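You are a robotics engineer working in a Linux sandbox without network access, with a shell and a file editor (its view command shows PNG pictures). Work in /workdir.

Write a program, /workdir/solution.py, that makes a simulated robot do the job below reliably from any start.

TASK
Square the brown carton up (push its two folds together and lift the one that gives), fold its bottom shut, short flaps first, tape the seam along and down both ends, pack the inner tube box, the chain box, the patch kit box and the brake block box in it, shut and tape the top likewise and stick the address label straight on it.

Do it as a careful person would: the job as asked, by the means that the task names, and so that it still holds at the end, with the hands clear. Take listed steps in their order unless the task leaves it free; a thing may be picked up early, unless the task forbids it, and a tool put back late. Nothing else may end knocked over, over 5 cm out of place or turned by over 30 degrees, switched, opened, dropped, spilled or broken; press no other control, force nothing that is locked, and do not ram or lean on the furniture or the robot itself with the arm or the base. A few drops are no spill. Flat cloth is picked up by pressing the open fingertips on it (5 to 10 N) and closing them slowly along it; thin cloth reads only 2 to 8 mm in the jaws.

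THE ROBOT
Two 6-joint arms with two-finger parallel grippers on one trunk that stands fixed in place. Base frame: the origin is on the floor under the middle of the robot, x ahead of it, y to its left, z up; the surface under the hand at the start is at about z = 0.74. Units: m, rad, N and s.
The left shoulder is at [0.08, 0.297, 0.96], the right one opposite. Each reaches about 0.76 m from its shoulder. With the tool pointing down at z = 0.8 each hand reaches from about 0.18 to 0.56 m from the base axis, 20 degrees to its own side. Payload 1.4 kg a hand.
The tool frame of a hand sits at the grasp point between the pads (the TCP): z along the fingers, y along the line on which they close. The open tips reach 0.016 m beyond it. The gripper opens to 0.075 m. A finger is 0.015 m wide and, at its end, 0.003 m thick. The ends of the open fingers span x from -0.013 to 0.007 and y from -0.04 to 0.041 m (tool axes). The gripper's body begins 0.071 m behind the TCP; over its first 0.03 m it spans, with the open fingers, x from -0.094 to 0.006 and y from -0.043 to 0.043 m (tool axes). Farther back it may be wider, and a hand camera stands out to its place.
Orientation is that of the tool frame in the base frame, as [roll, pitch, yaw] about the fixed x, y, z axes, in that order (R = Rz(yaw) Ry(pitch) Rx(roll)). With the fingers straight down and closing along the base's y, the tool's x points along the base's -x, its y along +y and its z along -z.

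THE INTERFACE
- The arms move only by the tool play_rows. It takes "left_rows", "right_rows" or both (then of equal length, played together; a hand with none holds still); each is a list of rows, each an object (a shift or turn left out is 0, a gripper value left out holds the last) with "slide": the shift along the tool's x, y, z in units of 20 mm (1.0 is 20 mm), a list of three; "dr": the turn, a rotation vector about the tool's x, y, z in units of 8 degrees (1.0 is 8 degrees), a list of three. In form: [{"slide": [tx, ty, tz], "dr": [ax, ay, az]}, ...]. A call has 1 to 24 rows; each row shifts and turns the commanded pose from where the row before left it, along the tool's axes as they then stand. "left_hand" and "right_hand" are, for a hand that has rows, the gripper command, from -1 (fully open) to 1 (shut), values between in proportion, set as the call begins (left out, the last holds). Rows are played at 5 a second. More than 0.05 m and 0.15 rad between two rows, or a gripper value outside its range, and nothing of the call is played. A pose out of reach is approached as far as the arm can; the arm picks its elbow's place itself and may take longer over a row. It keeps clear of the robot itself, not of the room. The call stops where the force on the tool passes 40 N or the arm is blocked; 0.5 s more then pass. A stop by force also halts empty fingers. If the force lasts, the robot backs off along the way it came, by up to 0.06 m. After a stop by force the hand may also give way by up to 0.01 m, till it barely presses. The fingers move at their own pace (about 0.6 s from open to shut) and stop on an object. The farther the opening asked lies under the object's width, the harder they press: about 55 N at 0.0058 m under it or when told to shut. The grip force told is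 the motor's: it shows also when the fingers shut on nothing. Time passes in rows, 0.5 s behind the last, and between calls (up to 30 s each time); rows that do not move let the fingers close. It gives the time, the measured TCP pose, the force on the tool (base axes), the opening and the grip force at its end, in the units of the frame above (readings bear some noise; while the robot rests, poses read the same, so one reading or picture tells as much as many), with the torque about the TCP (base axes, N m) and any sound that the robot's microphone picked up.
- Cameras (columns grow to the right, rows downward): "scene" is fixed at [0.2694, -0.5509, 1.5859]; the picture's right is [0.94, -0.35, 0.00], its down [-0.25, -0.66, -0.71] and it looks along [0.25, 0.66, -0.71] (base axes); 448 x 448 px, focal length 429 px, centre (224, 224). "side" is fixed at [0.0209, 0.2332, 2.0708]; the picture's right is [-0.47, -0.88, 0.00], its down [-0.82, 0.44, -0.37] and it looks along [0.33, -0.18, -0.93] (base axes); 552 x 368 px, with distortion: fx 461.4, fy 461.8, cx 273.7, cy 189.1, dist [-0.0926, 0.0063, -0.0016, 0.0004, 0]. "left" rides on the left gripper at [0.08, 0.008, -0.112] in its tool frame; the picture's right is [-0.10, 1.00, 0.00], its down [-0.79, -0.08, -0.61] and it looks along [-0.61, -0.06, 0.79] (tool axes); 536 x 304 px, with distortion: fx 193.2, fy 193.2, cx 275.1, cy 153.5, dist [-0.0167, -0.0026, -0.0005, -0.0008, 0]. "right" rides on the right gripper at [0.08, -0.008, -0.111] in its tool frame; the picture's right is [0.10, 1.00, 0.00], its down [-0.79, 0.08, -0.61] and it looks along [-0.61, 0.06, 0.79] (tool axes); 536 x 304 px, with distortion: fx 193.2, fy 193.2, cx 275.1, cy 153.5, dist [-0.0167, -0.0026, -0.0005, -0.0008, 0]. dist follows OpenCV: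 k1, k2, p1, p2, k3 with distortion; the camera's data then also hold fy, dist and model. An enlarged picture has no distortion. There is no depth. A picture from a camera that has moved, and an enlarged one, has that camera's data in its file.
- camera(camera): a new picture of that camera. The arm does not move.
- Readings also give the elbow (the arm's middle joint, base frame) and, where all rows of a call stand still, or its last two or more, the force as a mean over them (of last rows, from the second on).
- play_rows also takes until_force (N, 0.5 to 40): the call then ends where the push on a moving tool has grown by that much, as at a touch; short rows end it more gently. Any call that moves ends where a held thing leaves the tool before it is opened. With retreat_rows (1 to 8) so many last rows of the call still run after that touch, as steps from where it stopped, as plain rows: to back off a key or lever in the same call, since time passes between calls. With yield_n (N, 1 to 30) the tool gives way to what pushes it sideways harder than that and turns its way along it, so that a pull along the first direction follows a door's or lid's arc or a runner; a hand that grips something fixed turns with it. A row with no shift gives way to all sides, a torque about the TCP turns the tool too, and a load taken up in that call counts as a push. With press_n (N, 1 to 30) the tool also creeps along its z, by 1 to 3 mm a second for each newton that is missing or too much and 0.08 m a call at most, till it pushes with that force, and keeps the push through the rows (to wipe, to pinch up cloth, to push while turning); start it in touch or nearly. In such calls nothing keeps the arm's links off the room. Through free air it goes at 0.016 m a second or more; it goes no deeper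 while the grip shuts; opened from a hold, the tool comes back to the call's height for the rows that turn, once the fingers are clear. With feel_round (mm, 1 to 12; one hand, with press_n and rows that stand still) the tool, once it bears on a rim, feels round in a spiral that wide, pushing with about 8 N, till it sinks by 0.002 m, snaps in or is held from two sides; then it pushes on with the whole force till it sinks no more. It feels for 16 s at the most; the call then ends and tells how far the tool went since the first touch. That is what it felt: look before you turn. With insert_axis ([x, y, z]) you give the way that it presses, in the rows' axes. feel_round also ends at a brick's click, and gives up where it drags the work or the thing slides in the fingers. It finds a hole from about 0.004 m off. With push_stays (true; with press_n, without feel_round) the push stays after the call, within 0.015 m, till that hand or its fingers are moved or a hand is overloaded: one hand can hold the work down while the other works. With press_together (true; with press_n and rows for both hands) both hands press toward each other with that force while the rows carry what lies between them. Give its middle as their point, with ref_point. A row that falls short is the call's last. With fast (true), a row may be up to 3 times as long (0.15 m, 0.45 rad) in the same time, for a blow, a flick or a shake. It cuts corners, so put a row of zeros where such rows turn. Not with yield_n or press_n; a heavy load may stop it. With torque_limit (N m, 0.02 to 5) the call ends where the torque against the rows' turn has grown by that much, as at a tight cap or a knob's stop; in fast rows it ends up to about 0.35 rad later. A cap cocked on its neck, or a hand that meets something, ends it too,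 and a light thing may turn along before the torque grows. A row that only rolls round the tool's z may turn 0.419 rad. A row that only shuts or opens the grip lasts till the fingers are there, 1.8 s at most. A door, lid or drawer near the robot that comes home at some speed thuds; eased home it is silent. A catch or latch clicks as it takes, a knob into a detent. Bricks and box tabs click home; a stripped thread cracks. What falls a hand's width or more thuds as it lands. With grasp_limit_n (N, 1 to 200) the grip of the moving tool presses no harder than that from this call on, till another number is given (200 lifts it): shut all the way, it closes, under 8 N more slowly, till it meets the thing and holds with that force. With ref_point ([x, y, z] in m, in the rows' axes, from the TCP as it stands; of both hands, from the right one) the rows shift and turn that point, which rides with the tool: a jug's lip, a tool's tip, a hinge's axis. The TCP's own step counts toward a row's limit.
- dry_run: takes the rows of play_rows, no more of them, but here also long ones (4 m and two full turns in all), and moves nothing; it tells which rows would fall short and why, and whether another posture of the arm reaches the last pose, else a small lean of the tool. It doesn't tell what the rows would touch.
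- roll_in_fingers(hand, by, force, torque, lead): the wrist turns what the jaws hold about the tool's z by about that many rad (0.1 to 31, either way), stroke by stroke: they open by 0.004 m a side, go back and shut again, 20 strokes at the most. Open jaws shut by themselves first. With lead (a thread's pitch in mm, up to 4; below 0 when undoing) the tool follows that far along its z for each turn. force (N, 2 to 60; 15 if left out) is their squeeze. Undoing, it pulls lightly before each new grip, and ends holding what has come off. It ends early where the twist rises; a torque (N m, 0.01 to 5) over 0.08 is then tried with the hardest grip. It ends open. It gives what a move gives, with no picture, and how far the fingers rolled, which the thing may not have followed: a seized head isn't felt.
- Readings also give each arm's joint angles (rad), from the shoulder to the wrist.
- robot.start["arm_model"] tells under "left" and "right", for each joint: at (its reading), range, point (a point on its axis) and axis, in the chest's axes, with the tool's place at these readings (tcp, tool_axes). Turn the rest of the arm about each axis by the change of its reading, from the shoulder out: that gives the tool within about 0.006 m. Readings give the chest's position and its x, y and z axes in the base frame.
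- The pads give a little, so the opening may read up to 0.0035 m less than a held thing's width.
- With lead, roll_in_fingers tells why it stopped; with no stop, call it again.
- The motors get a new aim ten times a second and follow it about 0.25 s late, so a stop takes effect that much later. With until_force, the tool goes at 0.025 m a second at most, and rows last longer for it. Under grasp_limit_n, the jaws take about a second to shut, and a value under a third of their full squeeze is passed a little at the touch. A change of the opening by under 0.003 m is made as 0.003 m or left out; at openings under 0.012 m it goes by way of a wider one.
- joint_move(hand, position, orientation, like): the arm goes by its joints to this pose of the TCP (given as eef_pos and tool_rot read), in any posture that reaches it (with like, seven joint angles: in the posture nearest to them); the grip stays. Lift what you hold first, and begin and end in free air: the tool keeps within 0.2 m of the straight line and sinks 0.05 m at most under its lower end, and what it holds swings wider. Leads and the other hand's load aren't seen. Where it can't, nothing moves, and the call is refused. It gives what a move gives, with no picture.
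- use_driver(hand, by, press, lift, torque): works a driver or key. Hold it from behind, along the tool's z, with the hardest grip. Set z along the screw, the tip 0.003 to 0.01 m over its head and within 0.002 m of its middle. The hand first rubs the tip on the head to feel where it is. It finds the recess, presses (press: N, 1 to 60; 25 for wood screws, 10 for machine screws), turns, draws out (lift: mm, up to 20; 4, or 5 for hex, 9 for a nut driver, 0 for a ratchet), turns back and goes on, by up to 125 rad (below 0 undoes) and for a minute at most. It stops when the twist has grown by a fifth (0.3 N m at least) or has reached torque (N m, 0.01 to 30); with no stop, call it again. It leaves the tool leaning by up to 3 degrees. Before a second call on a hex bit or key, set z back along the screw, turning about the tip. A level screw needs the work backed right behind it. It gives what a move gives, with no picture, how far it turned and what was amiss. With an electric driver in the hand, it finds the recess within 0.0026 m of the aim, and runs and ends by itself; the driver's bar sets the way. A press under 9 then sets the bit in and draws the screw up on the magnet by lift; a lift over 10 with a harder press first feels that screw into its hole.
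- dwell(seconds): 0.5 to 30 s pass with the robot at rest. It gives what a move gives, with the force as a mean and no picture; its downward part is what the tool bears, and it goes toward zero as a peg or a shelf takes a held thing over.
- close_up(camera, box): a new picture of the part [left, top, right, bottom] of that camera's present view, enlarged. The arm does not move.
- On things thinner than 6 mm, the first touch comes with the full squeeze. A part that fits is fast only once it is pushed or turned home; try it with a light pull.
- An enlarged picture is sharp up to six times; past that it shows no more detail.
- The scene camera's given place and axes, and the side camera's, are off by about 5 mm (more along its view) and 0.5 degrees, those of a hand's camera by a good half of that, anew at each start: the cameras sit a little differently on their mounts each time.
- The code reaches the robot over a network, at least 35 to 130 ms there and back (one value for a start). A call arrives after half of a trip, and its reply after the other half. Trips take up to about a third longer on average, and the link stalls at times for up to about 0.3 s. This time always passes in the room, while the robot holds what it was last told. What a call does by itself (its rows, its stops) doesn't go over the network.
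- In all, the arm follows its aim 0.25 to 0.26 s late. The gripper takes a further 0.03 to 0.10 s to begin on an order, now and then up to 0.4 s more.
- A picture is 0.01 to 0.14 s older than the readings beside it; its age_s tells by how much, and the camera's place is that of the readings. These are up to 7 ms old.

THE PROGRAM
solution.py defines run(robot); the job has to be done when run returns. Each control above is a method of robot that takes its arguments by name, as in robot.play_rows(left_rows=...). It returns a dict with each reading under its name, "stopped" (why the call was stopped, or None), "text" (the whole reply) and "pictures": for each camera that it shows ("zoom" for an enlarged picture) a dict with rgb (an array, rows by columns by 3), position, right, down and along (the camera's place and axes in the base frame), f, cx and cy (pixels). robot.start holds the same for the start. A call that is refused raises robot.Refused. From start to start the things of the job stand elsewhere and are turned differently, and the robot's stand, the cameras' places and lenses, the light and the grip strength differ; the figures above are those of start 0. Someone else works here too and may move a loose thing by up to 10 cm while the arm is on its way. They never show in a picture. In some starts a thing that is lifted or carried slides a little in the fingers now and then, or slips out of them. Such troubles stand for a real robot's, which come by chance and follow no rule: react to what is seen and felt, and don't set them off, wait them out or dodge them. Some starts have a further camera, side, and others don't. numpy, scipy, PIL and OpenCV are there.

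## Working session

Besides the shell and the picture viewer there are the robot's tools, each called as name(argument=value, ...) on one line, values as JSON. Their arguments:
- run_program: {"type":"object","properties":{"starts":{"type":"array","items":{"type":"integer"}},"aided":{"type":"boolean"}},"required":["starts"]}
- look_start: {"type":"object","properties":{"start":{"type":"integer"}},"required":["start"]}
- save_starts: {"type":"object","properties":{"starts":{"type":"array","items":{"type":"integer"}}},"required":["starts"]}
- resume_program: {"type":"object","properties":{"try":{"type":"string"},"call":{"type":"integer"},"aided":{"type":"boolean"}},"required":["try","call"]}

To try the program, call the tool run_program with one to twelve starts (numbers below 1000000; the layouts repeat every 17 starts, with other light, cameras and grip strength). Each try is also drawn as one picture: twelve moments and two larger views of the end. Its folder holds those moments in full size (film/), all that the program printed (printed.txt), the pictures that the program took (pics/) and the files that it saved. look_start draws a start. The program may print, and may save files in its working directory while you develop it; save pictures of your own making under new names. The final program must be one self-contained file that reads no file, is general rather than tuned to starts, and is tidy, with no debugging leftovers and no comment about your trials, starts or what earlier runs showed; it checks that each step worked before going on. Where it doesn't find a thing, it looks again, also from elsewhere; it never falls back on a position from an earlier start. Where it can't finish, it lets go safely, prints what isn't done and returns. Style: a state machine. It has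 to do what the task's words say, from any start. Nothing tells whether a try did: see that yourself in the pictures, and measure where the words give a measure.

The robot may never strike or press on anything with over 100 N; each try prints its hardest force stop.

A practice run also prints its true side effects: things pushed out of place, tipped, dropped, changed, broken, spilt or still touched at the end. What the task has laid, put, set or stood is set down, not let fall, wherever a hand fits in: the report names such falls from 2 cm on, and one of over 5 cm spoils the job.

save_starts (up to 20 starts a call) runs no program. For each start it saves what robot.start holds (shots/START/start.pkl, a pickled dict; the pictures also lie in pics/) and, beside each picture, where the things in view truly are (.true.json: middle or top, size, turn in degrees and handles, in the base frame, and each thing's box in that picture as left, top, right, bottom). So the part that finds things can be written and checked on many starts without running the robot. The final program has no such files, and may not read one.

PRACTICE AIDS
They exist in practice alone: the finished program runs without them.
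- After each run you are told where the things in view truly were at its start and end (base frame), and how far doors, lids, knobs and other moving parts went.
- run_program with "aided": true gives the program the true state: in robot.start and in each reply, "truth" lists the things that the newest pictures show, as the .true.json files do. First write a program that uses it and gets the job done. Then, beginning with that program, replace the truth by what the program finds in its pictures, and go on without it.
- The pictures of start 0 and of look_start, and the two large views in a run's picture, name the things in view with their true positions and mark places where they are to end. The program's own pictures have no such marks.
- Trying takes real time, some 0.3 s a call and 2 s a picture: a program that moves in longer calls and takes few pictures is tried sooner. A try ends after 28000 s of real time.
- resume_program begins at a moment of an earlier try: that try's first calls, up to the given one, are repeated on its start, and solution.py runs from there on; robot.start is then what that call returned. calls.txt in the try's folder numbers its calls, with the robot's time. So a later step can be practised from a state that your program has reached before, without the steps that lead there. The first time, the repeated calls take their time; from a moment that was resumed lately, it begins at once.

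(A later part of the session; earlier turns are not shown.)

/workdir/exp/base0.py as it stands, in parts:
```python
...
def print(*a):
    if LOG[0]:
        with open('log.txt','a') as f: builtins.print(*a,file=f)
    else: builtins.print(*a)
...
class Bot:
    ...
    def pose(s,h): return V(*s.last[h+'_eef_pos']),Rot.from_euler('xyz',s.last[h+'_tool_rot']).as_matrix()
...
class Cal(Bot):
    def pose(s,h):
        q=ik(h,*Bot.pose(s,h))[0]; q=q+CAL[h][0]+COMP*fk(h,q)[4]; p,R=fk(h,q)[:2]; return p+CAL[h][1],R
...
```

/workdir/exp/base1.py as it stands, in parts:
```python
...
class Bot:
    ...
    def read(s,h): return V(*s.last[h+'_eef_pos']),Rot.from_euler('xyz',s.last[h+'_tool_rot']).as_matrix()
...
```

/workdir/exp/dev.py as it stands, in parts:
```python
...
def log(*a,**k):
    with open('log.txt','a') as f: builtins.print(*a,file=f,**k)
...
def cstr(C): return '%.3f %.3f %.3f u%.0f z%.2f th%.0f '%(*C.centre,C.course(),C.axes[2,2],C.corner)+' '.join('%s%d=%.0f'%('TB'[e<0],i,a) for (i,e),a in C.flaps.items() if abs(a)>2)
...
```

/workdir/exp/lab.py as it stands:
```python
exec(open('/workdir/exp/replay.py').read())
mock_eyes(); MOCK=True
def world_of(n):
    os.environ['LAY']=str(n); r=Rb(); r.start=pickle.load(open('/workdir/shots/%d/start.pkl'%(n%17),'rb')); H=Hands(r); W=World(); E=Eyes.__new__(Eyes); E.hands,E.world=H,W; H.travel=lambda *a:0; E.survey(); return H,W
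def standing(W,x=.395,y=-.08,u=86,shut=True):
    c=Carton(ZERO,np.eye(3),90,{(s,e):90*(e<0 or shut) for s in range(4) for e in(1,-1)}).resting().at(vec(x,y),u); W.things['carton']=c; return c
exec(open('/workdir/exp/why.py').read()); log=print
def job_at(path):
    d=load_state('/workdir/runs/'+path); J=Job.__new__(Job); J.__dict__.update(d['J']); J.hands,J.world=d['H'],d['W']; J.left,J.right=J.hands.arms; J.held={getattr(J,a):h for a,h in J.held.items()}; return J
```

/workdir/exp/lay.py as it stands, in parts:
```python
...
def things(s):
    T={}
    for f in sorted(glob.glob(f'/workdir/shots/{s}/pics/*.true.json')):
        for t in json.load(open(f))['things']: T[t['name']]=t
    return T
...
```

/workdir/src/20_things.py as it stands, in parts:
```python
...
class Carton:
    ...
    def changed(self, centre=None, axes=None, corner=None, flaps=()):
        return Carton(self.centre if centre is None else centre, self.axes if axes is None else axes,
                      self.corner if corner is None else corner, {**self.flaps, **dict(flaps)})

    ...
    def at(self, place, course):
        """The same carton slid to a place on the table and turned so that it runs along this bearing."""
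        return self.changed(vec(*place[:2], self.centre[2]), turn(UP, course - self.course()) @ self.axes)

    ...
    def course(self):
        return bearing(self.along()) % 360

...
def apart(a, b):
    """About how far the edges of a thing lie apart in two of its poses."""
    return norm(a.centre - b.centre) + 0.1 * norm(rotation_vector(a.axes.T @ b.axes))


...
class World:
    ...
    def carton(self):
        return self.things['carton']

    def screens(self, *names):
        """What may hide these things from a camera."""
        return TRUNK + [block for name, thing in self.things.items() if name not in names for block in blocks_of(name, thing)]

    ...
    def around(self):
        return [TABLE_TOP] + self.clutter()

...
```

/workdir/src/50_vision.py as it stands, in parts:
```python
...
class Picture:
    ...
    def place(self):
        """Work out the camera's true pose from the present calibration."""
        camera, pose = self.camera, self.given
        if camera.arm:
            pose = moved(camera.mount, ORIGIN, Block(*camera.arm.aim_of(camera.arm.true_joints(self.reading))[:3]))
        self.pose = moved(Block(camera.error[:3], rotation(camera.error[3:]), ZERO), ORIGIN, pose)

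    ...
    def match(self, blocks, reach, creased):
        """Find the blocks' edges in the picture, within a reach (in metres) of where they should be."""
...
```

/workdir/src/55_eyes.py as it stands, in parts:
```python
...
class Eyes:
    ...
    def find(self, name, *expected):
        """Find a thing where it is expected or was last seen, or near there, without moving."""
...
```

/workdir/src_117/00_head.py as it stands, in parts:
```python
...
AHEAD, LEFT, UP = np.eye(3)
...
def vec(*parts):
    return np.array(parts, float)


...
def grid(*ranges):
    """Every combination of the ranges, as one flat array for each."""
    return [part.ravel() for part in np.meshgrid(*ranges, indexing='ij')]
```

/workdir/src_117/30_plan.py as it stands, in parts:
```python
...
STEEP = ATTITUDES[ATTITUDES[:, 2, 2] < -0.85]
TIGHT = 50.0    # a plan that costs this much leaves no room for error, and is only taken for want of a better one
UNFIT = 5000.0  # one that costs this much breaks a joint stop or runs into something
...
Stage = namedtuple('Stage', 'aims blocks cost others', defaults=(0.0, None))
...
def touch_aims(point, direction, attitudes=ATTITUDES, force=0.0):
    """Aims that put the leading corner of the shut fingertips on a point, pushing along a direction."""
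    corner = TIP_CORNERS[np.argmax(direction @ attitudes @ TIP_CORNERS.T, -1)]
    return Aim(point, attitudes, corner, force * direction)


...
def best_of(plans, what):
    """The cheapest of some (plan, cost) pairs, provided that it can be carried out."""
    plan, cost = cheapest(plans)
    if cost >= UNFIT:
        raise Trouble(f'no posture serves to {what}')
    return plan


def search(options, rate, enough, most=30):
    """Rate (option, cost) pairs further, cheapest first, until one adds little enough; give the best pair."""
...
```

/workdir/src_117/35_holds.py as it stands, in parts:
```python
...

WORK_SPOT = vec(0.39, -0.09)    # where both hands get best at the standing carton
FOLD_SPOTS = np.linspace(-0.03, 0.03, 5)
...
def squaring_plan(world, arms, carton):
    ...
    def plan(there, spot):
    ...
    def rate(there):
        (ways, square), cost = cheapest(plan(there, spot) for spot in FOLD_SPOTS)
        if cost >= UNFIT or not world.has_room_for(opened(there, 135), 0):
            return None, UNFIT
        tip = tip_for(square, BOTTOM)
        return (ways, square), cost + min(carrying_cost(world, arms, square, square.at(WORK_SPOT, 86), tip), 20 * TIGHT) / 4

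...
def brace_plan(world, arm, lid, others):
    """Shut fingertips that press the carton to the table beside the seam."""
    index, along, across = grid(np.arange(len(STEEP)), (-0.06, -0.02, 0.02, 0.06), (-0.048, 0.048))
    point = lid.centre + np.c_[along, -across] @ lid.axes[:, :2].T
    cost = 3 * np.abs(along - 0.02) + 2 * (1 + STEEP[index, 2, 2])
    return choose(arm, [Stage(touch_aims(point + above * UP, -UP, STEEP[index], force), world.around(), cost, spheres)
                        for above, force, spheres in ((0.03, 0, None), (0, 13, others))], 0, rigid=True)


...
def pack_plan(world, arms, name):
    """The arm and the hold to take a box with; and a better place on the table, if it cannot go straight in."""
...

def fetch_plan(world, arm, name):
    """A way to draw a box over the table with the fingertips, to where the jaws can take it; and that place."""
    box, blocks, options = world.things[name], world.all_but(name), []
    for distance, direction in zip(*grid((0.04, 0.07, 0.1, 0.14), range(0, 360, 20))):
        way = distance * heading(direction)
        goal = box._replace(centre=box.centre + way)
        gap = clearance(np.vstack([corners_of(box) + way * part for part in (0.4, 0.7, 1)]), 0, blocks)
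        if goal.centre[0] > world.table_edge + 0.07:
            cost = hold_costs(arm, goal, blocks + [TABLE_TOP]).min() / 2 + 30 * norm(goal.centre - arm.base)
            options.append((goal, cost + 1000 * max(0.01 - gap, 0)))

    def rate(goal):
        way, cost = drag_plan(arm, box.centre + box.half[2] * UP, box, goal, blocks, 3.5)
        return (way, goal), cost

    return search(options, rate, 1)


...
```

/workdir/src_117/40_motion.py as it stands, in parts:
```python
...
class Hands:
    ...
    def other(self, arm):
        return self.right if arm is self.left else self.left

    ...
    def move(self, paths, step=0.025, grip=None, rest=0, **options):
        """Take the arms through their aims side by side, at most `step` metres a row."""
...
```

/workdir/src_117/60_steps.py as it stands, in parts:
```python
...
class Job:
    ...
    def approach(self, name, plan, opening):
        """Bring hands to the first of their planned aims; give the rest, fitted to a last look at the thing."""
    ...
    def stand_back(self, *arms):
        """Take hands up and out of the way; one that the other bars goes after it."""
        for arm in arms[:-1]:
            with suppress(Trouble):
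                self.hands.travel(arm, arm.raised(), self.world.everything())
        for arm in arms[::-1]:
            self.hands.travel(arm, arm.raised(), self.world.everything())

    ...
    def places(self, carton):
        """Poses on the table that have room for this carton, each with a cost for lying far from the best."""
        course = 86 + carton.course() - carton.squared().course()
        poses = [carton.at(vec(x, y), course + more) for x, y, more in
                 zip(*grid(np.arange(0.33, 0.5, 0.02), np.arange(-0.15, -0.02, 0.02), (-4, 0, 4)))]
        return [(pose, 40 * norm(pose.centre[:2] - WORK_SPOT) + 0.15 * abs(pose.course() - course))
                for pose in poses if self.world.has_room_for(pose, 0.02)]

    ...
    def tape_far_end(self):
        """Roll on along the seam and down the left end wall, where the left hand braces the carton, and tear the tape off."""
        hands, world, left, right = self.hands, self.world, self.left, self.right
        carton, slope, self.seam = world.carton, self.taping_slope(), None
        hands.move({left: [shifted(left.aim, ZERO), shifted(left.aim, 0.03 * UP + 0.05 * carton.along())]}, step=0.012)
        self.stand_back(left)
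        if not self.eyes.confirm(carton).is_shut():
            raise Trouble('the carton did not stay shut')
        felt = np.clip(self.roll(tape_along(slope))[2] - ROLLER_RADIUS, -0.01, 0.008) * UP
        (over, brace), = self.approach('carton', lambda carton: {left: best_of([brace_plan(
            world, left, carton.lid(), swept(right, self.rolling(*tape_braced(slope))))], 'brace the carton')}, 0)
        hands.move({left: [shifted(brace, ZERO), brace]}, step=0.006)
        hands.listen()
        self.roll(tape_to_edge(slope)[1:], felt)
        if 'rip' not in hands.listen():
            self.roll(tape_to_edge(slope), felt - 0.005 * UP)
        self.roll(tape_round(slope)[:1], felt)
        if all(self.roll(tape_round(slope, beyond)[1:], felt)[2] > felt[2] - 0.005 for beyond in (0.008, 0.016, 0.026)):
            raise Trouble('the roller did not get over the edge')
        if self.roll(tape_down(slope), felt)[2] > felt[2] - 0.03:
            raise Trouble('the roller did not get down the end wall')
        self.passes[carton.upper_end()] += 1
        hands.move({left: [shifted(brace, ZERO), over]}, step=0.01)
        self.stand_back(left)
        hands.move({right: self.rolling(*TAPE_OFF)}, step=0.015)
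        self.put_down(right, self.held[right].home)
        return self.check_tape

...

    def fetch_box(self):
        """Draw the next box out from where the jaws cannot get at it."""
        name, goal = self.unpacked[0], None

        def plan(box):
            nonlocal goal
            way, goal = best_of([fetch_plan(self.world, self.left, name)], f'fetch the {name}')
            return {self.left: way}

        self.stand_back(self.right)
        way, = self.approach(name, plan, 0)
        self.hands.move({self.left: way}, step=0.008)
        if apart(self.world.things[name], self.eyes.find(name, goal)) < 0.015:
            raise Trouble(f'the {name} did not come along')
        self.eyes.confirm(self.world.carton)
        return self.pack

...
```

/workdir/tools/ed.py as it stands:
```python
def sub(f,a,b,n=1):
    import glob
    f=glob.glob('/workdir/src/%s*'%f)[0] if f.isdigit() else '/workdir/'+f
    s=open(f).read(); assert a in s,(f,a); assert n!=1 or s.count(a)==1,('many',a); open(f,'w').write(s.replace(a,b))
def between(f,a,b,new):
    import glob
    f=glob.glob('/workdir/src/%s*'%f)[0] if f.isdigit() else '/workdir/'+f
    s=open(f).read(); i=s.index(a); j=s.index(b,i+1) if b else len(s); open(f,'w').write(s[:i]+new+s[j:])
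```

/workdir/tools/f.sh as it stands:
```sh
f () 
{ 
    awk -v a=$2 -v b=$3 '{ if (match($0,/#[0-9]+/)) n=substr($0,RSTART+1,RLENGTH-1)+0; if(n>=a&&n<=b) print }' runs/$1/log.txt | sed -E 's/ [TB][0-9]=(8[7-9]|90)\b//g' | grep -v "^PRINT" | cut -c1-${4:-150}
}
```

```bash
cd /workdir; cat > tools/drift.py <<'EOF'
import re,glob,sys
for run in [r for a in sys.argv[1:] for r in sorted(glob.glob('runs/%s_*'%a))]:
    rows=[];cur=None
    for l in open(run+'/log.txt'):
        m=re.match(r'#\d+ (\w+) carton (\S+) (\S+) \S+ u(\d+) z(\S+) th(\d+)',l)
        if not m: continue
        who,x,y,u,z,th=m.groups()
        if who=='fold_short_flaps' and (cur is None or 'tape_far_end' in cur or 'hold_seam' in cur): cur={}; rows.append(cur); cur['end']='B' if z[0]=='-' else 'T'; who='start'
        if cur is not None: cur[who]='%3d %4d u%.0f'%(float(x)*1e3,float(y)*1e3,int(u)+(90-int(th))/2*float(z)*(who=='start'))
    for r in rows: print(run[-3:],r['end'],' | '.join(r.get(k,'     -      ') for k in('start','fold_short_flaps','fold_long_flaps','hold_seam','tape_far_end','check_tape')))
EOF
python3 tools/drift.py 111 116 117
```

```text
111 B 400  -80 u88 | 402  -78 u87 | 398  -78 u87 | 403  -81 u86 | 403  -82 u86 | 404  -82 u86
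111 T 400  -82 u89 | 400  -82 u88 | 398  -81 u87 | 400  -81 u87 | 400  -81 u87 | 400  -81 u87
112 B 402  -82 u87 | 400  -76 u86 | 399  -76 u85 | 405  -78 u84 | 404  -78 u84 | 404  -78 u84
112 T 400  -83 u87 | 400  -83 u87 | 400  -84 u86 | 402  -84 u86 | 402  -84 u86 | 402  -84 u86
113 B 414  -83 u88 | 402  -77 u88 | 399  -77 u87 | 405  -88 u85 | 402  -88 u84 | 402  -88 u84
113 T 405  -78 u84 | 405  -79 u83 | 405  -80 u85 | 404  -80 u84 | 404  -80 u84 | 404  -80 u84
114 B 410  -80 u88 | 413  -80 u86 | 417  -79 u84 | 431  -83 u83 | 421  -82 u83 | 422  -82 u83
114 T 407  -83 u85 | 406  -83 u84 | 407  -83 u84 | 410  -84 u83 | 410  -84 u83 | 411  -84 u83
115 B 403  -79 u92 | 409  -72 u94 | 406  -71 u94 | 415  -86 u92 | 415  -86 u92 | 416  -86 u92
115 T 406  -80 u88 | 406  -81 u87 | 407  -80 u87 | 409  -80 u86 | 409  -80 u86 | 409  -80 u86
116 B 400  -78 u90 |      -       | 401  -80 u90 | 405  -83 u89 | 405  -83 u89 | 405  -84 u89
116 T 381  -80 u90 |      -       | 382  -80 u88 | 385  -80 u88 | 385  -80 u88 | 385  -80 u88
117 B 406  -86 u87 |      -       | 412  -90 u86 | 416  -92 u85 | 416  -92 u85 | 417  -93 u85
117 T 400  -82 u86 |      -       | 398  -82 u83 | 399  -82 u82 | 399  -83 u83 | 399  -83 u83
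118 B 413  -82 u88 |      -       | 413  -81 u87 | 420  -84 u86 | 417  -84 u86 | 417  -85 u86
118 T 401  -77 u85 |      -       | 399  -75 u83 | 402  -76 u83 | 402  -76 u83 | 402  -76 u83
127 B 403  -81 u87 |      -       | 404  -80 u86 | 411  -83 u85 | 408  -83 u85 | 408  -84 u85
127 T 389  -81 u86 |      -       | 389  -81 u85 | 392  -82 u85 | 392  -82 u85 | 392  -82 u85
130 B 405  -82 u87 | 398  -80 u87 | 392  -83 u86 | 401  -85 u85 | 399  -85 u85 | 399  -85 u85
119 B 390  -92 u90 |      -       | 383  -90 u87 | 391  -93 u87 | 387  -93 u87 | 387  -93 u87
120 B 371  -91 u87 |      -       | 392  -63 u89 | 392  -63 u88 | 393  -63 u88 | 393  -64 u88
120 T 390  -91 u86 |      -       | 389  -91 u85 | 392  -91 u84 | 392  -91 u84 | 393  -92 u84
121 B 393  -90 u86 |      -       | 393  -92 u83 | 399  -94 u82 | 399  -94 u82 | 400  -95 u82
121 T 387  -96 u84 |      -       | 386  -97 u83 | 388 -104 u83 | 388 -104 u83 | 388 -104 u83
122 B 394  -85 u82 |      -       | 391  -87 u80 | 389  -91 u82 | 390  -91 u82 | 390  -92 u82
122 T 390  -91 u85 |      -       | 391  -89 u84 | 398  -91 u83 | 398  -91 u83 | 398  -91 u83
133 B 395  -87 u92 |      -       | 394  -83 u94 | 401  -91 u92 | 402  -91 u92 | 402  -91 u92
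133 T 393  -88 u90 |      -       | 391  -88 u89 | 394  -89 u88 | 394  -89 u88 | 393  -89 u88
147 B 403  -92 u86 |      -       | 398  -91 u86 | 403  -93 u85 | 402  -93 u85 | 402  -94 u85
```

```bash
cd /workdir; export OMP_NUM_THREADS=1; source tools/f.sh; f 117_start147 628 652 250; grep -n "fetch_box" -A4 runs/111_start113/log.txt | cut -c1-150 | head; cat > /tmp/t.py <<'EOF'
exec(open('/workdir/exp/lab.py').read())
J=job_at('117_start147/state632.pkl'); W=J.world; c=W.carton; arms=J.hands.arms; L,R=arms
n='patch kit box'; print(cstr(c),W.things[n].centre,W.things['feeder'].centre)
for x,y,u in [(*c.centre[:2],c.course()),(.4,-.08,86),(.385,-.09,88),(.37,-.11,88),(.4,-.11,88),(.37,-.13,88)]:
    W.things['carton']=c.at(vec(x,y),u); WHY.clear()
    print(round(x,3),round(y,3),u,'pack %.0f'%pack_plan(W,arms,n)[1],[round(fetch_plan(W,a,n)[1]) for a in arms],WHY[0][:250] if WHY else '')
EOF
python3 /tmp/t.py
```

```text
#629 pack carton 0.394 -0.094 0.792 u84 z1.00 th89 | off 0 slr 3.29/0.11 1s -4 +4 +0 yaw-0.4 th+0  
#631 pack chain box [ 0.402 -0.005  0.762] -86 | off 42 sr 0.51/0.14 0s +1 +29 +0 yaw+9.8 <<<<44
=== #632 pack t=1034 cpu=122 
=== #632 fetch_box t=1034 cpu=125 
TROUBLE no posture serves to fetch the patch kit box #632 ['fetch_box:2621', 'approach:2087', 'plan:2617', 'best_of:615']
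drag_plan left 8005 of 12: 5:[0.4  0.02 0.79] sph27/50 -6mm; 5:[ 0.47 -0.1   0.79] sph27/50 -10mm; 5:[0.4  0.02 0.88] sph36/50 -11mm; 5:[ 0.47 -0.1   0.88] sph38/50 -21mm; 6:[0.4  0.02 0.79] sph27/50 
drag_plan left 8068 of 12: 5:[ 0.47 -0.1   0.79] sph27/50 -4mm; 5:[0.4  0.02 0.88] sph36/50 -24mm; 5:[ 0.47 -0.1   0.88] sph36/50 -24mm; 6:[0.4  0.02 0.79] sph25/50 -13mm; 6:[ 0.47 -0.1   0.79] sph25/
=== #632 take_stock t=1034 cpu=126 
#651 take_stock carton 0.395 -0.095 0.792 u84 z1.00 th89 | off 1 lslr 16.08/0.95 5s -5 +4 +0 yaw-0.4 th+0 T1+3 
#651 take_stock gun [ 0.424 -0.597  0.769] 18 | off 2 lslr 1.99/0.15 1s  
#651 take_stock patch kit box [ 0.619 -0.011  0.752] -105 | off 1 lslr 2.41/0.11 1s -7 -0 +0 yaw-1.2 <<<<9
#651 take_stock brake block box [0.508 0.273 0.755] -33 | off 1 lslr 3.61/0.21 1s -3 +3 +0 yaw-0.4 
=== #651 pack t=1085 cpu=140 
=== #651 fetch_box t=1085 cpu=143 
TROUBLE no posture serves to fetch the patch kit box #651 ['fetch_box:2621', 'approach:2087', 'plan:2617', 'best_of:615']
drag_plan left 8004 of 12: 5:[0.4  0.02 0.79] sph27/50 -5mm; 5:[ 0.47 -0.1   0.79] sph27/50 -9mm; 5:[0.4  0.02 0.88] sph36/50 -7mm; 5:[ 0.47 -0.1   0.88] sph38/50 -20mm; 6:[0.4  0.02 0.79] sph27/50 -1
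drag_plan left 8027 of 12: 1:[0.64 0.14 0.78] sph10/50 -3mm; 2:[0.64 0.14 0.78] sph10/50 -3mm; 3:[0.64 0.14 0.78] sph10/50 -3mm; 4:[ 0.47 -0.1   0.88] sph38/50 -5mm; 5:[ 0.47 -0.1   0.88] sph38/50 -11
=== #651 take_stock t=1085 cpu=144 
125:=== #607 fetch_box t=1145 cpu=127 
126:#614 fetch_box patch kit box [ 0.622 -0.01   0.752] -105 | off 4 slr 0.54/0.04 0s -4 +1 +0 yaw-0.7 
127:#619 fetch_box patch kit box [0.516 0.078 0.752] -105 | off 6 slr 0.67/0.02 0s -4 -1 +0 yaw-1.1 
128-=== #619 pack t=1172 cpu=129 
129:=== #619 fetch_box t=1172 cpu=132 
130:#625 fetch_box patch kit box [0.516 0.081 0.752] -104 | off 5 slr 0.84/0.04 0s -4 +2 +0 yaw-0.0 
131:#629 fetch_box patch kit box [0.385 0.122 0.752] -104 | off 5 sl 0.83/0.03 0s -4 +0 +0 yaw-0.3 
132-=== #629 pack t=1192 cpu=133 
133-#634 take_box patch kit box [0.387 0.124 0.752] -105 | off 3 sl 0.68/0.03 0s -2 +2 +0 yaw-0.6 
134-#645 pack carton 0.341 -0.029 0.792 u140 z1.00 th89 B0=90 B1=90 B2=90 B3=90 | off 315 slr 0.74/0.35 0s -30 -156 +0 yaw+50.8 th+1 T2-6 T3+10 <<<<23
0.390 -0.090 0.792 u84 z1.00 th89 B0=90 T1=2 B1=90 T2=-2 B2=90 B3=90 [ 0.619 -0.011  0.752] [0.643 0.14  0.776]
0.39 -0.09 83.57157530631082 pack 5061 [6343, 19] drag_plan left 6323 of 12: 4:[0.4  0.02 0.79] sph22/50 -5mm; 4:[ 0.47 -0.1   0.79] sph22/50 -9mm; 4:[0.4  0.02 0.88] sph22/50 -6mm; 4:[ 0.47 -0.1   0.88] sph22/50 -10mm; 5:[0.4  0.02 0.79] sph21/50 -6mm; 5:[ 0.47 -0.1   0.79] sph21/50 -11mm
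0.4 -0.08 86 pack 5061 [6786, 19] drag_plan left 7589 of 12: 4:[ 0.48 -0.08  0.88] sph36/50 -1mm; 5:[0.41 0.03 0.79] sph27/50 -8mm; 5:[ 0.48 -0.08  0.79] sph27/50 -11mm; 5:[0.41 0.03 0.88] sph27/50 -6mm; 5:[ 0.48 -0.08  0.88] sph38/50 -14mm; 6:[0.41 0.03 0.79] sph27/50 -11mm
0.385 -0.09 88 pack 5061 [6337, 18] drag_plan left 6317 of 12: 5:[0.39 0.02 0.79] sph22/50 -6mm; 5:[ 0.47 -0.09  0.79] sph22/50 -5mm; 5:[0.39 0.02 0.88] sph22/50 -8mm; 5:[ 0.47 -0.09  0.88] sph22/50 -4mm; 6:[0.39 0.02 0.79] sph21/50 -8mm; 6:[ 0.47 -0.09  0.79] sph10/50 -9mm
0.37 -0.11 88 pack 5061 [21, 18] drag_plan left 7165 of 12: 6:[ 0.45 -0.11  0.88] sph38/50 -17mm; 7:[0.37 0.   0.88] sph31/50 -9mm; 7:[ 0.45 -0.11  0.88] sph37/50 -14mm; 8:[0.37 0.   0.88] sph32/50 -10mm; 9:[0.37 0.   0.88] sph32/50 -10mm; 10:[0.37 0.   0.88] sph32/50 -10mm
0.4 -0.11 88 pack 5061 [86, 19] drag_plan left 7589 of 12: 4:[ 0.48 -0.11  0.88] sph38/50 -1mm; 5:[ 0.48 -0.11  0.88] sph38/50 -14mm; 6:[0.4  0.   0.88] sph30/50 -8mm; 6:[ 0.48 -0.11  0.88] sph37/50 -11mm; 7:[0.4  0.   0.88] sph31/50 -10mm; 8:[0.4  0.   0.88] sph32/50 -10mm
0.37 -0.13 88 pack 5061 [20, 18] drag_plan right 6316 of 12: 8:[ 0.45 -0.13  0.88] sph36/50 -8mm; 9:[ 0.45 -0.13  0.88] sph36/50 -8mm; 10:[ 0.45 -0.13  0.88] sph36/50 -8mm
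```

```bash
cd /workdir/tools; python3 - <<'EOF'
from ed import *
sub('35',"WORK_SPOT = vec(0.39, -0.09)    # where both hands get best at the standing carton","WORK_SPOT, WORK_COURSE = vec(0.385, -0.09), 88      # where both hands get best at the standing carton")
sub('35',"square.at(WORK_SPOT, 86)","square.at(WORK_SPOT, WORK_COURSE)")
sub('60',"course = 86 + carton.course()","course = WORK_COURSE + carton.course()")
sub('60',"""        poses = [carton.at(vec(x, y), course + more) for x, y, more in
                 zip(*grid(np.arange(0.33, 0.5, 0.02), np.arange(-0.15, -0.02, 0.02), (-4, 0, 4)))]""","""        poses = [carton.at(WORK_SPOT + 0.02 * vec(ahead, left), course + more)
                 for ahead, left, more in product(range(-3, 6), range(-3, 4), (-4, 0, 4))]""")
sub('35',"""    return choose(arm, [Stage(touch_aims(point + above * UP, -UP, STEEP[index], force), world.around(), cost, spheres)
                        for above, force, spheres in ((0.03, 0, None), (0, 13, others))], 0, rigid=True)""","""    return choose(arm, [Stage(touch_aims(point + above * UP, -UP, STEEP[index], force), world.around(), cost, others)
                        for above, force in ((0.025, 0), (0, 13))], 0, rigid=True)""")
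sub('35',"    return search(options, rate, 1)\n","    return search(options, rate, 1, None)\n")
sub('60',"felt)[2] > felt[2] - 0.005 for beyond","felt)[2] > felt[2] for beyond")
EOF
cd /workdir; export OMP_NUM_THREADS=1; cat > /tmp/t.py <<'EOF'
exec(open('/workdir/exp/lab.py').read())
choose=_choose; way_cost=_way_cost
J=job_at('117_start147/state632.pkl'); W=J.world; c=W.carton; arms=J.hands.arms; L,R=arms
n='patch kit box'; b=W.things[n]
for x,y,u in [(*c.centre[:2],c.course()),(.41,-.08,86),(.385,-.09,88)]:
  W.things['carton']=c.at(vec(x,y),u)
  for a in arms:
    W.things[n]=b; o=[]
    for k in range(4):
        t=time.time(); plan,cost=fetch_plan(W,a,n); t=time.time()-t
        if cost>=UNFIT: o.append('UNFIT'); break
        W.things[n]=plan[1]; p=pack_plan(W,arms,n); o.append('%s %.0f (%.0fs) pack %.0f'%(plan[1].centre[:2],cost,t,p[1]))
        if p[1]<TIGHT: break
    print(round(x,3),round(y,3),round(u),a.name,o)
EOF
python3 /tmp/t.py
```

```text
0.39 -0.09 84 left ['UNFIT']
0.39 -0.09 84 right ['[ 0.595 -0.149] 19 (1s) pack 7']
0.41 -0.08 86 left ['UNFIT']
0.41 -0.08 86 right ['[ 0.595 -0.149] 19 (1s) pack 7']
0.385 -0.09 88 left ['UNFIT']
0.385 -0.09 88 right ['[ 0.595 -0.149] 18 (1s) pack 7']
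```

```bash
cd /workdir/tools; python3 - <<'EOF'
from ed import *
sub('35',"def fetch_plan(world, arm, name):\n    \"\"\"A way to draw a box over the table with the fingertips, to where the jaws can take it; and that place.\"\"\"","def fetch_plan(world, arms, arm, name):\n    \"\"\"An arm's way to draw a box over the table with the fingertips, toward where the jaws can take it; and that place.\"\"\"")
sub('35',"    return search(options, rate, 1, None)\n","""    (way, goal), cost = search(options, rate, 1)
    return (arm, way, goal), cost + (cost < UNFIT and min(pack_plan(world.changed(name, goal), arms, name)[1], TIGHT))
""")
sub('20',"""    def screens(self, *names):""",'''    def changed(self, name, thing):
        """The world as it would be with one thing at another pose."""
        world = copy(self)
        world.things = {**self.things, name: thing}
        return world

    def screens(self, *names):''')
between('60',"    def fetch_box(self):","        if apart(self.world.things[name], self.eyes.find(name, goal)) < 0.015:",'''    def fetch_box(self):
        """Draw the next box out from where the jaws cannot get at it."""
        hands, name = self.hands, self.unpacked[0]
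        arm = goal = None

        def plan(box):
            nonlocal arm, goal
            arm, way, goal = best_of([fetch_plan(self.world, hands.arms, arm, name) for arm in hands.arms], f'fetch the {name}')
            self.stand_back(hands.other(arm))
            return {arm: way}

        way, = self.approach(name, plan, 0)
        hands.move({arm: way}, step=0.008)
''')
EOF
cd /workdir; source tools/f.sh; f 117_start133 735 790 220; echo; f 117_start120 195 256 170; echo; f 117_start147 75 290 150 | grep -v "take_stock \(gun\|inner\|patch\|brake\)"
```

```text
#735 take_gun gun [ 0.387 -0.558  0.769] 20 | off 3 slr 1.62/0.36 1s +1 -5 +0 yaw+1.5 
#748 tape carton 0.394 -0.089 0.792 u88 z1.00 th88 | off 0 sl 3.30/0.49 1s -1 +2 +0 yaw+0.2 th+0  
#749 held gun slid [ 1. -1. -4.] [-0.3  3.5 -5. ] -39 -1 +4 yaw-64.5 tilt-24.6 | -32 +5 +3 yaw-33.2 tilt-21.2 |
TROUBLE the gun has turned in the fingers #749 ['tape:2532']
l [ 0.383 -0.017  0.838] err [-7  4 -7] dq [0.3 1.6 0.3 1.8 2.3 0.9] F [  1.3   0.7 -10.6] w 0.0478
r [ 0.391 -0.232  0.801] err [2 1 1] dq [ 0.6 -0.5 -0.3 -5.  -0.4 -1.4] F [-14.4   0.9  15.1] w 0.0218
=== #749 retrieve_gun t=1261 cpu=158 
#755 held gun slid [-9.  0.  2.] [ 0.1 14.6  1.3] -0 -12 +32 yaw-4.5 tilt-16.1 | +6 -7 +17 yaw-3.4 tilt-5.3 |
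TROUBLE no posture serves to put the gun down #755 ['retrieve_gun:2215', 'let_go:2174', 'put_down:2141', 'best_of:615']
free_place right 10170 of 2: 0:[ 0.   -0.82  1.  ] sph51/61 -78mm; 1:[ 0.   -0.82  1.  ] sph51/61 -78mm
free_place right 10122 of 2: 0:[ 0.   -0.82  1.  ] sph51/61 -38mm; 1:[ 0.   -0.82  1.  ] sph51/61 -38mm
=== #755 take_stock t=1276 cpu=159 
#761 held gun slid [-2. -2. -1.] [-0.  -8.9 -0.3] +3 -5 +18 yaw-2.5 tilt-4.8 | +5 -6 +28 yaw-2.9 tilt+1.7 |
   felt 9.3
#779 put_down gun [ 0.386 -0.512  0.769] 27 | off 17 sr 1.89/0.03 0s +2 -1 +0 yaw+2.8 

#198 pinch carton 0.374 -0.090 0.871 u86 z-1.00 th91 B1=64 T3=5 | off 1 slr 3.28/0.08 1s -3 -0 -1 yaw+0.6 th+1  
#207 fold_long_flaps carton 0.375 -0.090 0.872 u86 z-1.00 th90 B1=64 T3=3 B3=23 | off 1 slr 3.47/0.09 1s -3 +0 -2 yaw+0.4 th+1  
=== #207 hold_seam t=387 cpu=82 
#223 hold_seam carton 0.383 -0.091 0.871 u85 z-1.00 th89 B1=43 T3=3 | off 11 slr 5.43/0.06 0s -2 -0 -1 yaw-0.0 th-0 B1+47 <<<<47
=== #223 tape t=410 cpu=82 
#232 take_gun gun [ 0.365 -0.484  0.769] 26 | off 1 slr 0.53/0.01 0s +9 -4 +0 yaw+0.7 <<<<10
#245 tape carton 0.383 -0.091 0.871 u85 z-1.00 th89 B1=43 | off 1 sl 3.98/0.06 0s -2 -1 -1 yaw+0.2 th-0 B1+47 T3+3 <<<<47
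#246 held gun slid [-0. -2.  1.] [-0.2 -0.8 -0.8] +7 -2 +3 yaw-1.0 tilt-0.5 | +5 +0 +2 yaw-5.3 tilt-1.3 |
   roll #248 [-0.126 -0.02  79.     4.     0.   ] [-119.   -4.  -15.]
   roll #251 [-0.126 -0.02  79.     4.     0.   ] [-119.    1.  -13.]
   roll #254 [-0.126 -0.02  79.     4.     0.   ] [-119.  -13.  -13.]
TROUBLE the tape does not take #254 ['tape:2536']
l [ 0.367 -0.016  0.917] err [-9  2 -5] dq [-0.1  1.3  1.5  1.6  4.7  1.2] F [  1.8   0.2 -14.3] w 0.0448
r [ 0.385 -0.211  0.909] err [7 6 7] dq [ 1.  -0.5 -0.6 -3.8  2.6  4.5] F [-12.7   5.1   8. ] w 0.0217
=== #254 take_stock t=462 cpu=87 

#79 put_down gun [ 0.428 -0.602  0.769] 18 | off 7 sr 2.11/0.01 0s -12 -1 +0 yaw-0.7 <<<<13
=== #79 open_up t=161 cpu=40 
#89 slide_flat carton 0.450 -0.170 0.746 u90 z0.00 th2  | off 1 slr 5.24/0.04 0s -7 +2 -0 yaw-0.8 th-0  <<<<9
#94 slide_flat carton 0.392 -0.231 0.746 u90 z-0.00 th2  | off 3 slr 6.08/0.06 0s -7 +2 +1 yaw-0.6 th+1  <<<<9
#102 squeeze_folds carton 0.392 -0.231 0.747 u90 z-0.00 th2  | off 1 slr 6.17/0.08 0s -7 +2 +1 yaw-0.6 th+0  <<<<8
   felt 21.2
#127 squeeze_folds carton 0.393 -0.214 0.762 u88 z0.01 th2  | off 14 slr 5.42/0.17 3s -8 +3 +4 yaw-0.9 th+2  <<<<10
#131 squeeze_folds carton 0.395 -0.214 0.746 u89 z-0.00 th2  | off 7 slr 6.19/0.08 0s -7 +2 +1 yaw-0.9 th+0  <<<<9
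#139 squeeze_folds carton 0.395 -0.214 0.746 u89 z-0.00 th2  | off 1 slr 5.79/0.07 0s -8 +3 +1 yaw-0.9 th+0  <<<<9
   felt 19.1
#164 squeeze_folds carton 0.395 -0.198 0.764 u87 z-0.00 th14  | off 16 slr 5.07/0.13 3s -7 +4 +5 yaw-0.8 th-8  <<<<16
#168 squeeze_folds carton 0.398 -0.198 0.746 u89 z-0.00 th2  | off 5 slr 5.81/0.07 0s -8 +2 +1 yaw-1.0 th-0  <<<<9
TROUBLE neither fold gives #168 ['open_up:2299']
l [0.408 0.003 0.772] err [-1  1 -1] dq [ 0.1  0.  -0.6  1.1  0.2  0.5] F [-0.   1.8  1.5] w 0.0000
r [ 0.395 -0.398  0.78 ] err [-2  1  0] dq [-0.3 -0.2 -0.4  0.9 -0.4 -0.4] F [ 0.  -2.1  4. ] w 0.0000
=== #168 take_stock t=266 cpu=59 
#188 take_stock carton 0.398 -0.198 0.747 u89 z0.00 th2  | off 1 lslr 23.72/0.08 1s -7 +3 +1 yaw-1.1 th+0  <<<<9
#188 take_stock chain box [0.254 0.348 0.755] -56 | off 254 lslr 0.00/0.00 0s -76 +108 +0 yaw+72.0 <<<<240
#205 take_stock chain box [0.328 0.246 0.755] -129 | off 1 lslr 3.96/0.30 1s -2 +6 +0 yaw-1.0 
=== #205 open_up t=359 cpu=63 
#213 squeeze_folds carton 0.398 -0.198 0.746 u89 z0.00 th2  | off 1 slr 5.67/0.08 0s -8 +2 +1 yaw-0.9 th-0  <<<<9
   felt 20.9
#240 squeeze_folds carton 0.396 -0.181 0.763 u88 z0.01 th2  | off 14 slr 5.04/0.15 3s -8 +3 +3 yaw-0.9 th+2  <<<<10
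#244 squeeze_folds carton 0.398 -0.181 0.747 u89 z-0.00 th2  | off 5 slr 5.76/0.08 0s -7 +2 +1 yaw-0.9 th-0  <<<<9
#252 squeeze_folds carton 0.398 -0.181 0.747 u89 z0.00 th2  | off 1 slr 6.43/0.10 0s -8 +2 +1 yaw-0.8 th+0  <<<<9
   felt 22.3
#280 squeeze_folds carton 0.401 -0.164 0.763 u87 z-0.00 th14  | off 21 slr 5.87/0.16 3s -11 -1 +13 yaw+0.1 th-3  <<<<17
#286 squeeze_folds carton 0.401 -0.156 0.783 u88 z0.00 th30  | off 8 slr 6.22/0.07 0s -6 +2 +1 yaw-0.4 th-0  
=== #286 square_up t=452 cpu=74 
```

```bash
cd /workdir; ls; wc -l src/*.py; cat tools/job.sh; cat tools/mockall.sh; diff -r src src_117 | head -150
```

```text
__pycache__
exp
pics
runs
shots
solution.py
src
src_094
src_104
src_107
src_110
src_111
src_115
src_117
start0
tools
view
    84 src/00_head.py
   169 src/10_arm.py
   242 src/20_things.py
   181 src/30_plan.py
   551 src/35_holds.py
   181 src/40_motion.py
   223 src/50_vision.py
   348 src/55_eyes.py
   783 src/60_steps.py
  2762 total
#!/bin/bash
# tools/job.sh "python args of drive" [more files]
cd /workdir; A="$1"; shift; cat src/*.py exp/dev.py exp/why.py exp/aid.py exp/drive.py > solution.py; echo "def run(robot): drive(robot,$A)" >> solution.py; cat /dev/null "$@" >> solution.py; python3 -m py_compile solution.py
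#!/bin/bash
cd /workdir; export OMP_NUM_THREADS=1; mkdir -p /tmp/m; echo "${@:-$(seq 0 16)}" | tr ' ' '\n' | xargs -P2 -I{} sh -c 'LAY={} python3 tools/mock.py $(({}%17)) > /tmp/m/{}.txt 2>&1'
for n in ${@:-$(seq 0 16)}; do echo "$n: $(grep -c '^===' /tmp/m/$n.txt) $(grep -E 'TROUBLE|Done|Error' /tmp/m/$n.txt | cut -c1-130 | head -3) $(tail -1 /tmp/m/$n.txt | cut -d, -f2)"; done
diff -r src/20_things.py src_117/20_things.py
125,128d124
< def face_area(block):
<     return 4 * np.sort(block.half)[1:].prod()
< 
< 
212,217d207
< 
<     def changed(self, name, thing):
<         """The world as it would be with one thing at another pose."""
<         world = copy(self)
<         world.things = {**self.things, name: thing}
<         return world
diff -r src/35_holds.py src_117/35_holds.py
4c4
< WORK_SPOT, WORK_COURSE = vec(0.385, -0.09), 88      # where both hands get best at the standing carton
---
> WORK_SPOT = vec(0.39, -0.09)    # where both hands get best at the standing carton
112c112
<         return (ways, square), cost + min(carrying_cost(world, arms, square, square.at(WORK_SPOT, WORK_COURSE), tip), 20 * TIGHT) / 4
---
>         return (ways, square), cost + min(carrying_cost(world, arms, square, square.at(WORK_SPOT, 86), tip), 20 * TIGHT) / 4
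303,304c303,304
<     return choose(arm, [Stage(touch_aims(point + above * UP, -UP, STEEP[index], force), world.around(), cost, others)
<                         for above, force in ((0.025, 0), (0, 13))], 0, rigid=True)
---
>     return choose(arm, [Stage(touch_aims(point + above * UP, -UP, STEEP[index], force), world.around(), cost, spheres)
>                         for above, force, spheres in ((0.03, 0, None), (0, 13, others))], 0, rigid=True)
457,458c457,458
< def fetch_plan(world, arms, arm, name):
<     """An arm's way to draw a box over the table with the fingertips, toward where the jaws can take it; and that place."""
---
> def fetch_plan(world, arm, name):
>     """A way to draw a box over the table with the fingertips, to where the jaws can take it; and that place."""
472,473c472
<     (way, goal), cost = search(options, rate, 1)
<     return (arm, way, goal), cost + (cost < UNFIT and min(pack_plan(world.changed(name, goal), arms, name)[1], TIGHT))
---
>     return search(options, rate, 1)
diff -r src/50_vision.py src_117/50_vision.py
11,12c11
< Edges = namedtuple('Edges', 'index pixels across share')
< Edges.__doc__ = 'Which edge points of a model were found, where, and what share of its outline they make up.'
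---
> Edges = namedtuple('Edges', 'index pixels across')
177c176
<             return Edges(index, pixels, across, 0)
---
>             return Edges(index, pixels, across)
196,197c195
<         return Edges(index[found], pixels[found], (across * depth[:, None] / self.focal[0])[found],
<                      np.count_nonzero(outward[found]) / (np.count_nonzero(outward) + 5))
---
>         return Edges(index[found], pixels[found], (across * depth[:, None] / self.focal[0])[found])
diff -r src/55_eyes.py src_117/55_eyes.py
66c66
<     areas = vec(*map(face_area, blocks))
---
>     areas = vec(*[np.sort(block.half)[1:].prod() for block in blocks])
82,86c82,83
<     """Weigh a pose by the colours within it; since glare washes these out, a clear outline counts as one more view."""
<     parts = look.parts(thing)
<     support, doubt = sum(picture.agreement(parts, point) for picture in pictures) / max(map(face_area, parts))
<     outlined = not look.creased and any(picture.match(parts, 0.003, False).share > 0.75 for picture in pictures)
<     return Sighting(thing, support + outlined, doubt)
---
>     votes = sum(picture.agreement(look.parts(thing), point) for picture in pictures)
>     return Sighting(thing, *votes / max(4 * np.sort(block.half)[1:].prod() for block in look.parts(thing)))
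diff -r src/60_steps.py src_117/60_steps.py
384,386c384,386
<         course = WORK_COURSE + carton.course() - carton.squared().course()
<         poses = [carton.at(WORK_SPOT + 0.02 * vec(ahead, left), course + more)
<                  for ahead, left, more in product(range(-3, 6), range(-3, 4), (-4, 0, 4))]
---
>         course = 86 + carton.course() - carton.squared().course()
>         poses = [carton.at(vec(x, y), course + more) for x, y, more in
>                  zip(*grid(np.arange(0.33, 0.5, 0.02), np.arange(-0.15, -0.02, 0.02), (-4, 0, 4)))]
593c593
<         if all(self.roll(tape_round(slope, beyond)[1:], felt)[2] > felt[2] for beyond in (0.008, 0.016, 0.026)):
---
>         if all(self.roll(tape_round(slope, beyond)[1:], felt)[2] > felt[2] - 0.005 for beyond in (0.008, 0.016, 0.026)):
650,651c650
<         hands, name = self.hands, self.unpacked[0]
<         arm = goal = None
---
>         name, goal = self.unpacked[0], None
654,657c653,655
<             nonlocal arm, goal
<             arm, way, goal = best_of([fetch_plan(self.world, hands.arms, arm, name) for arm in hands.arms], f'fetch the {name}')
<             self.stand_back(hands.other(arm))
<             return {arm: way}
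---
>             nonlocal goal
>             way, goal = best_of([fetch_plan(self.world, self.left, name)], f'fetch the {name}')
>             return {self.left: way}
658a657
>         self.stand_back(self.right)
660c659
<         hands.move({arm: way}, step=0.008)
---
>         self.hands.move({self.left: way}, step=0.008)
```

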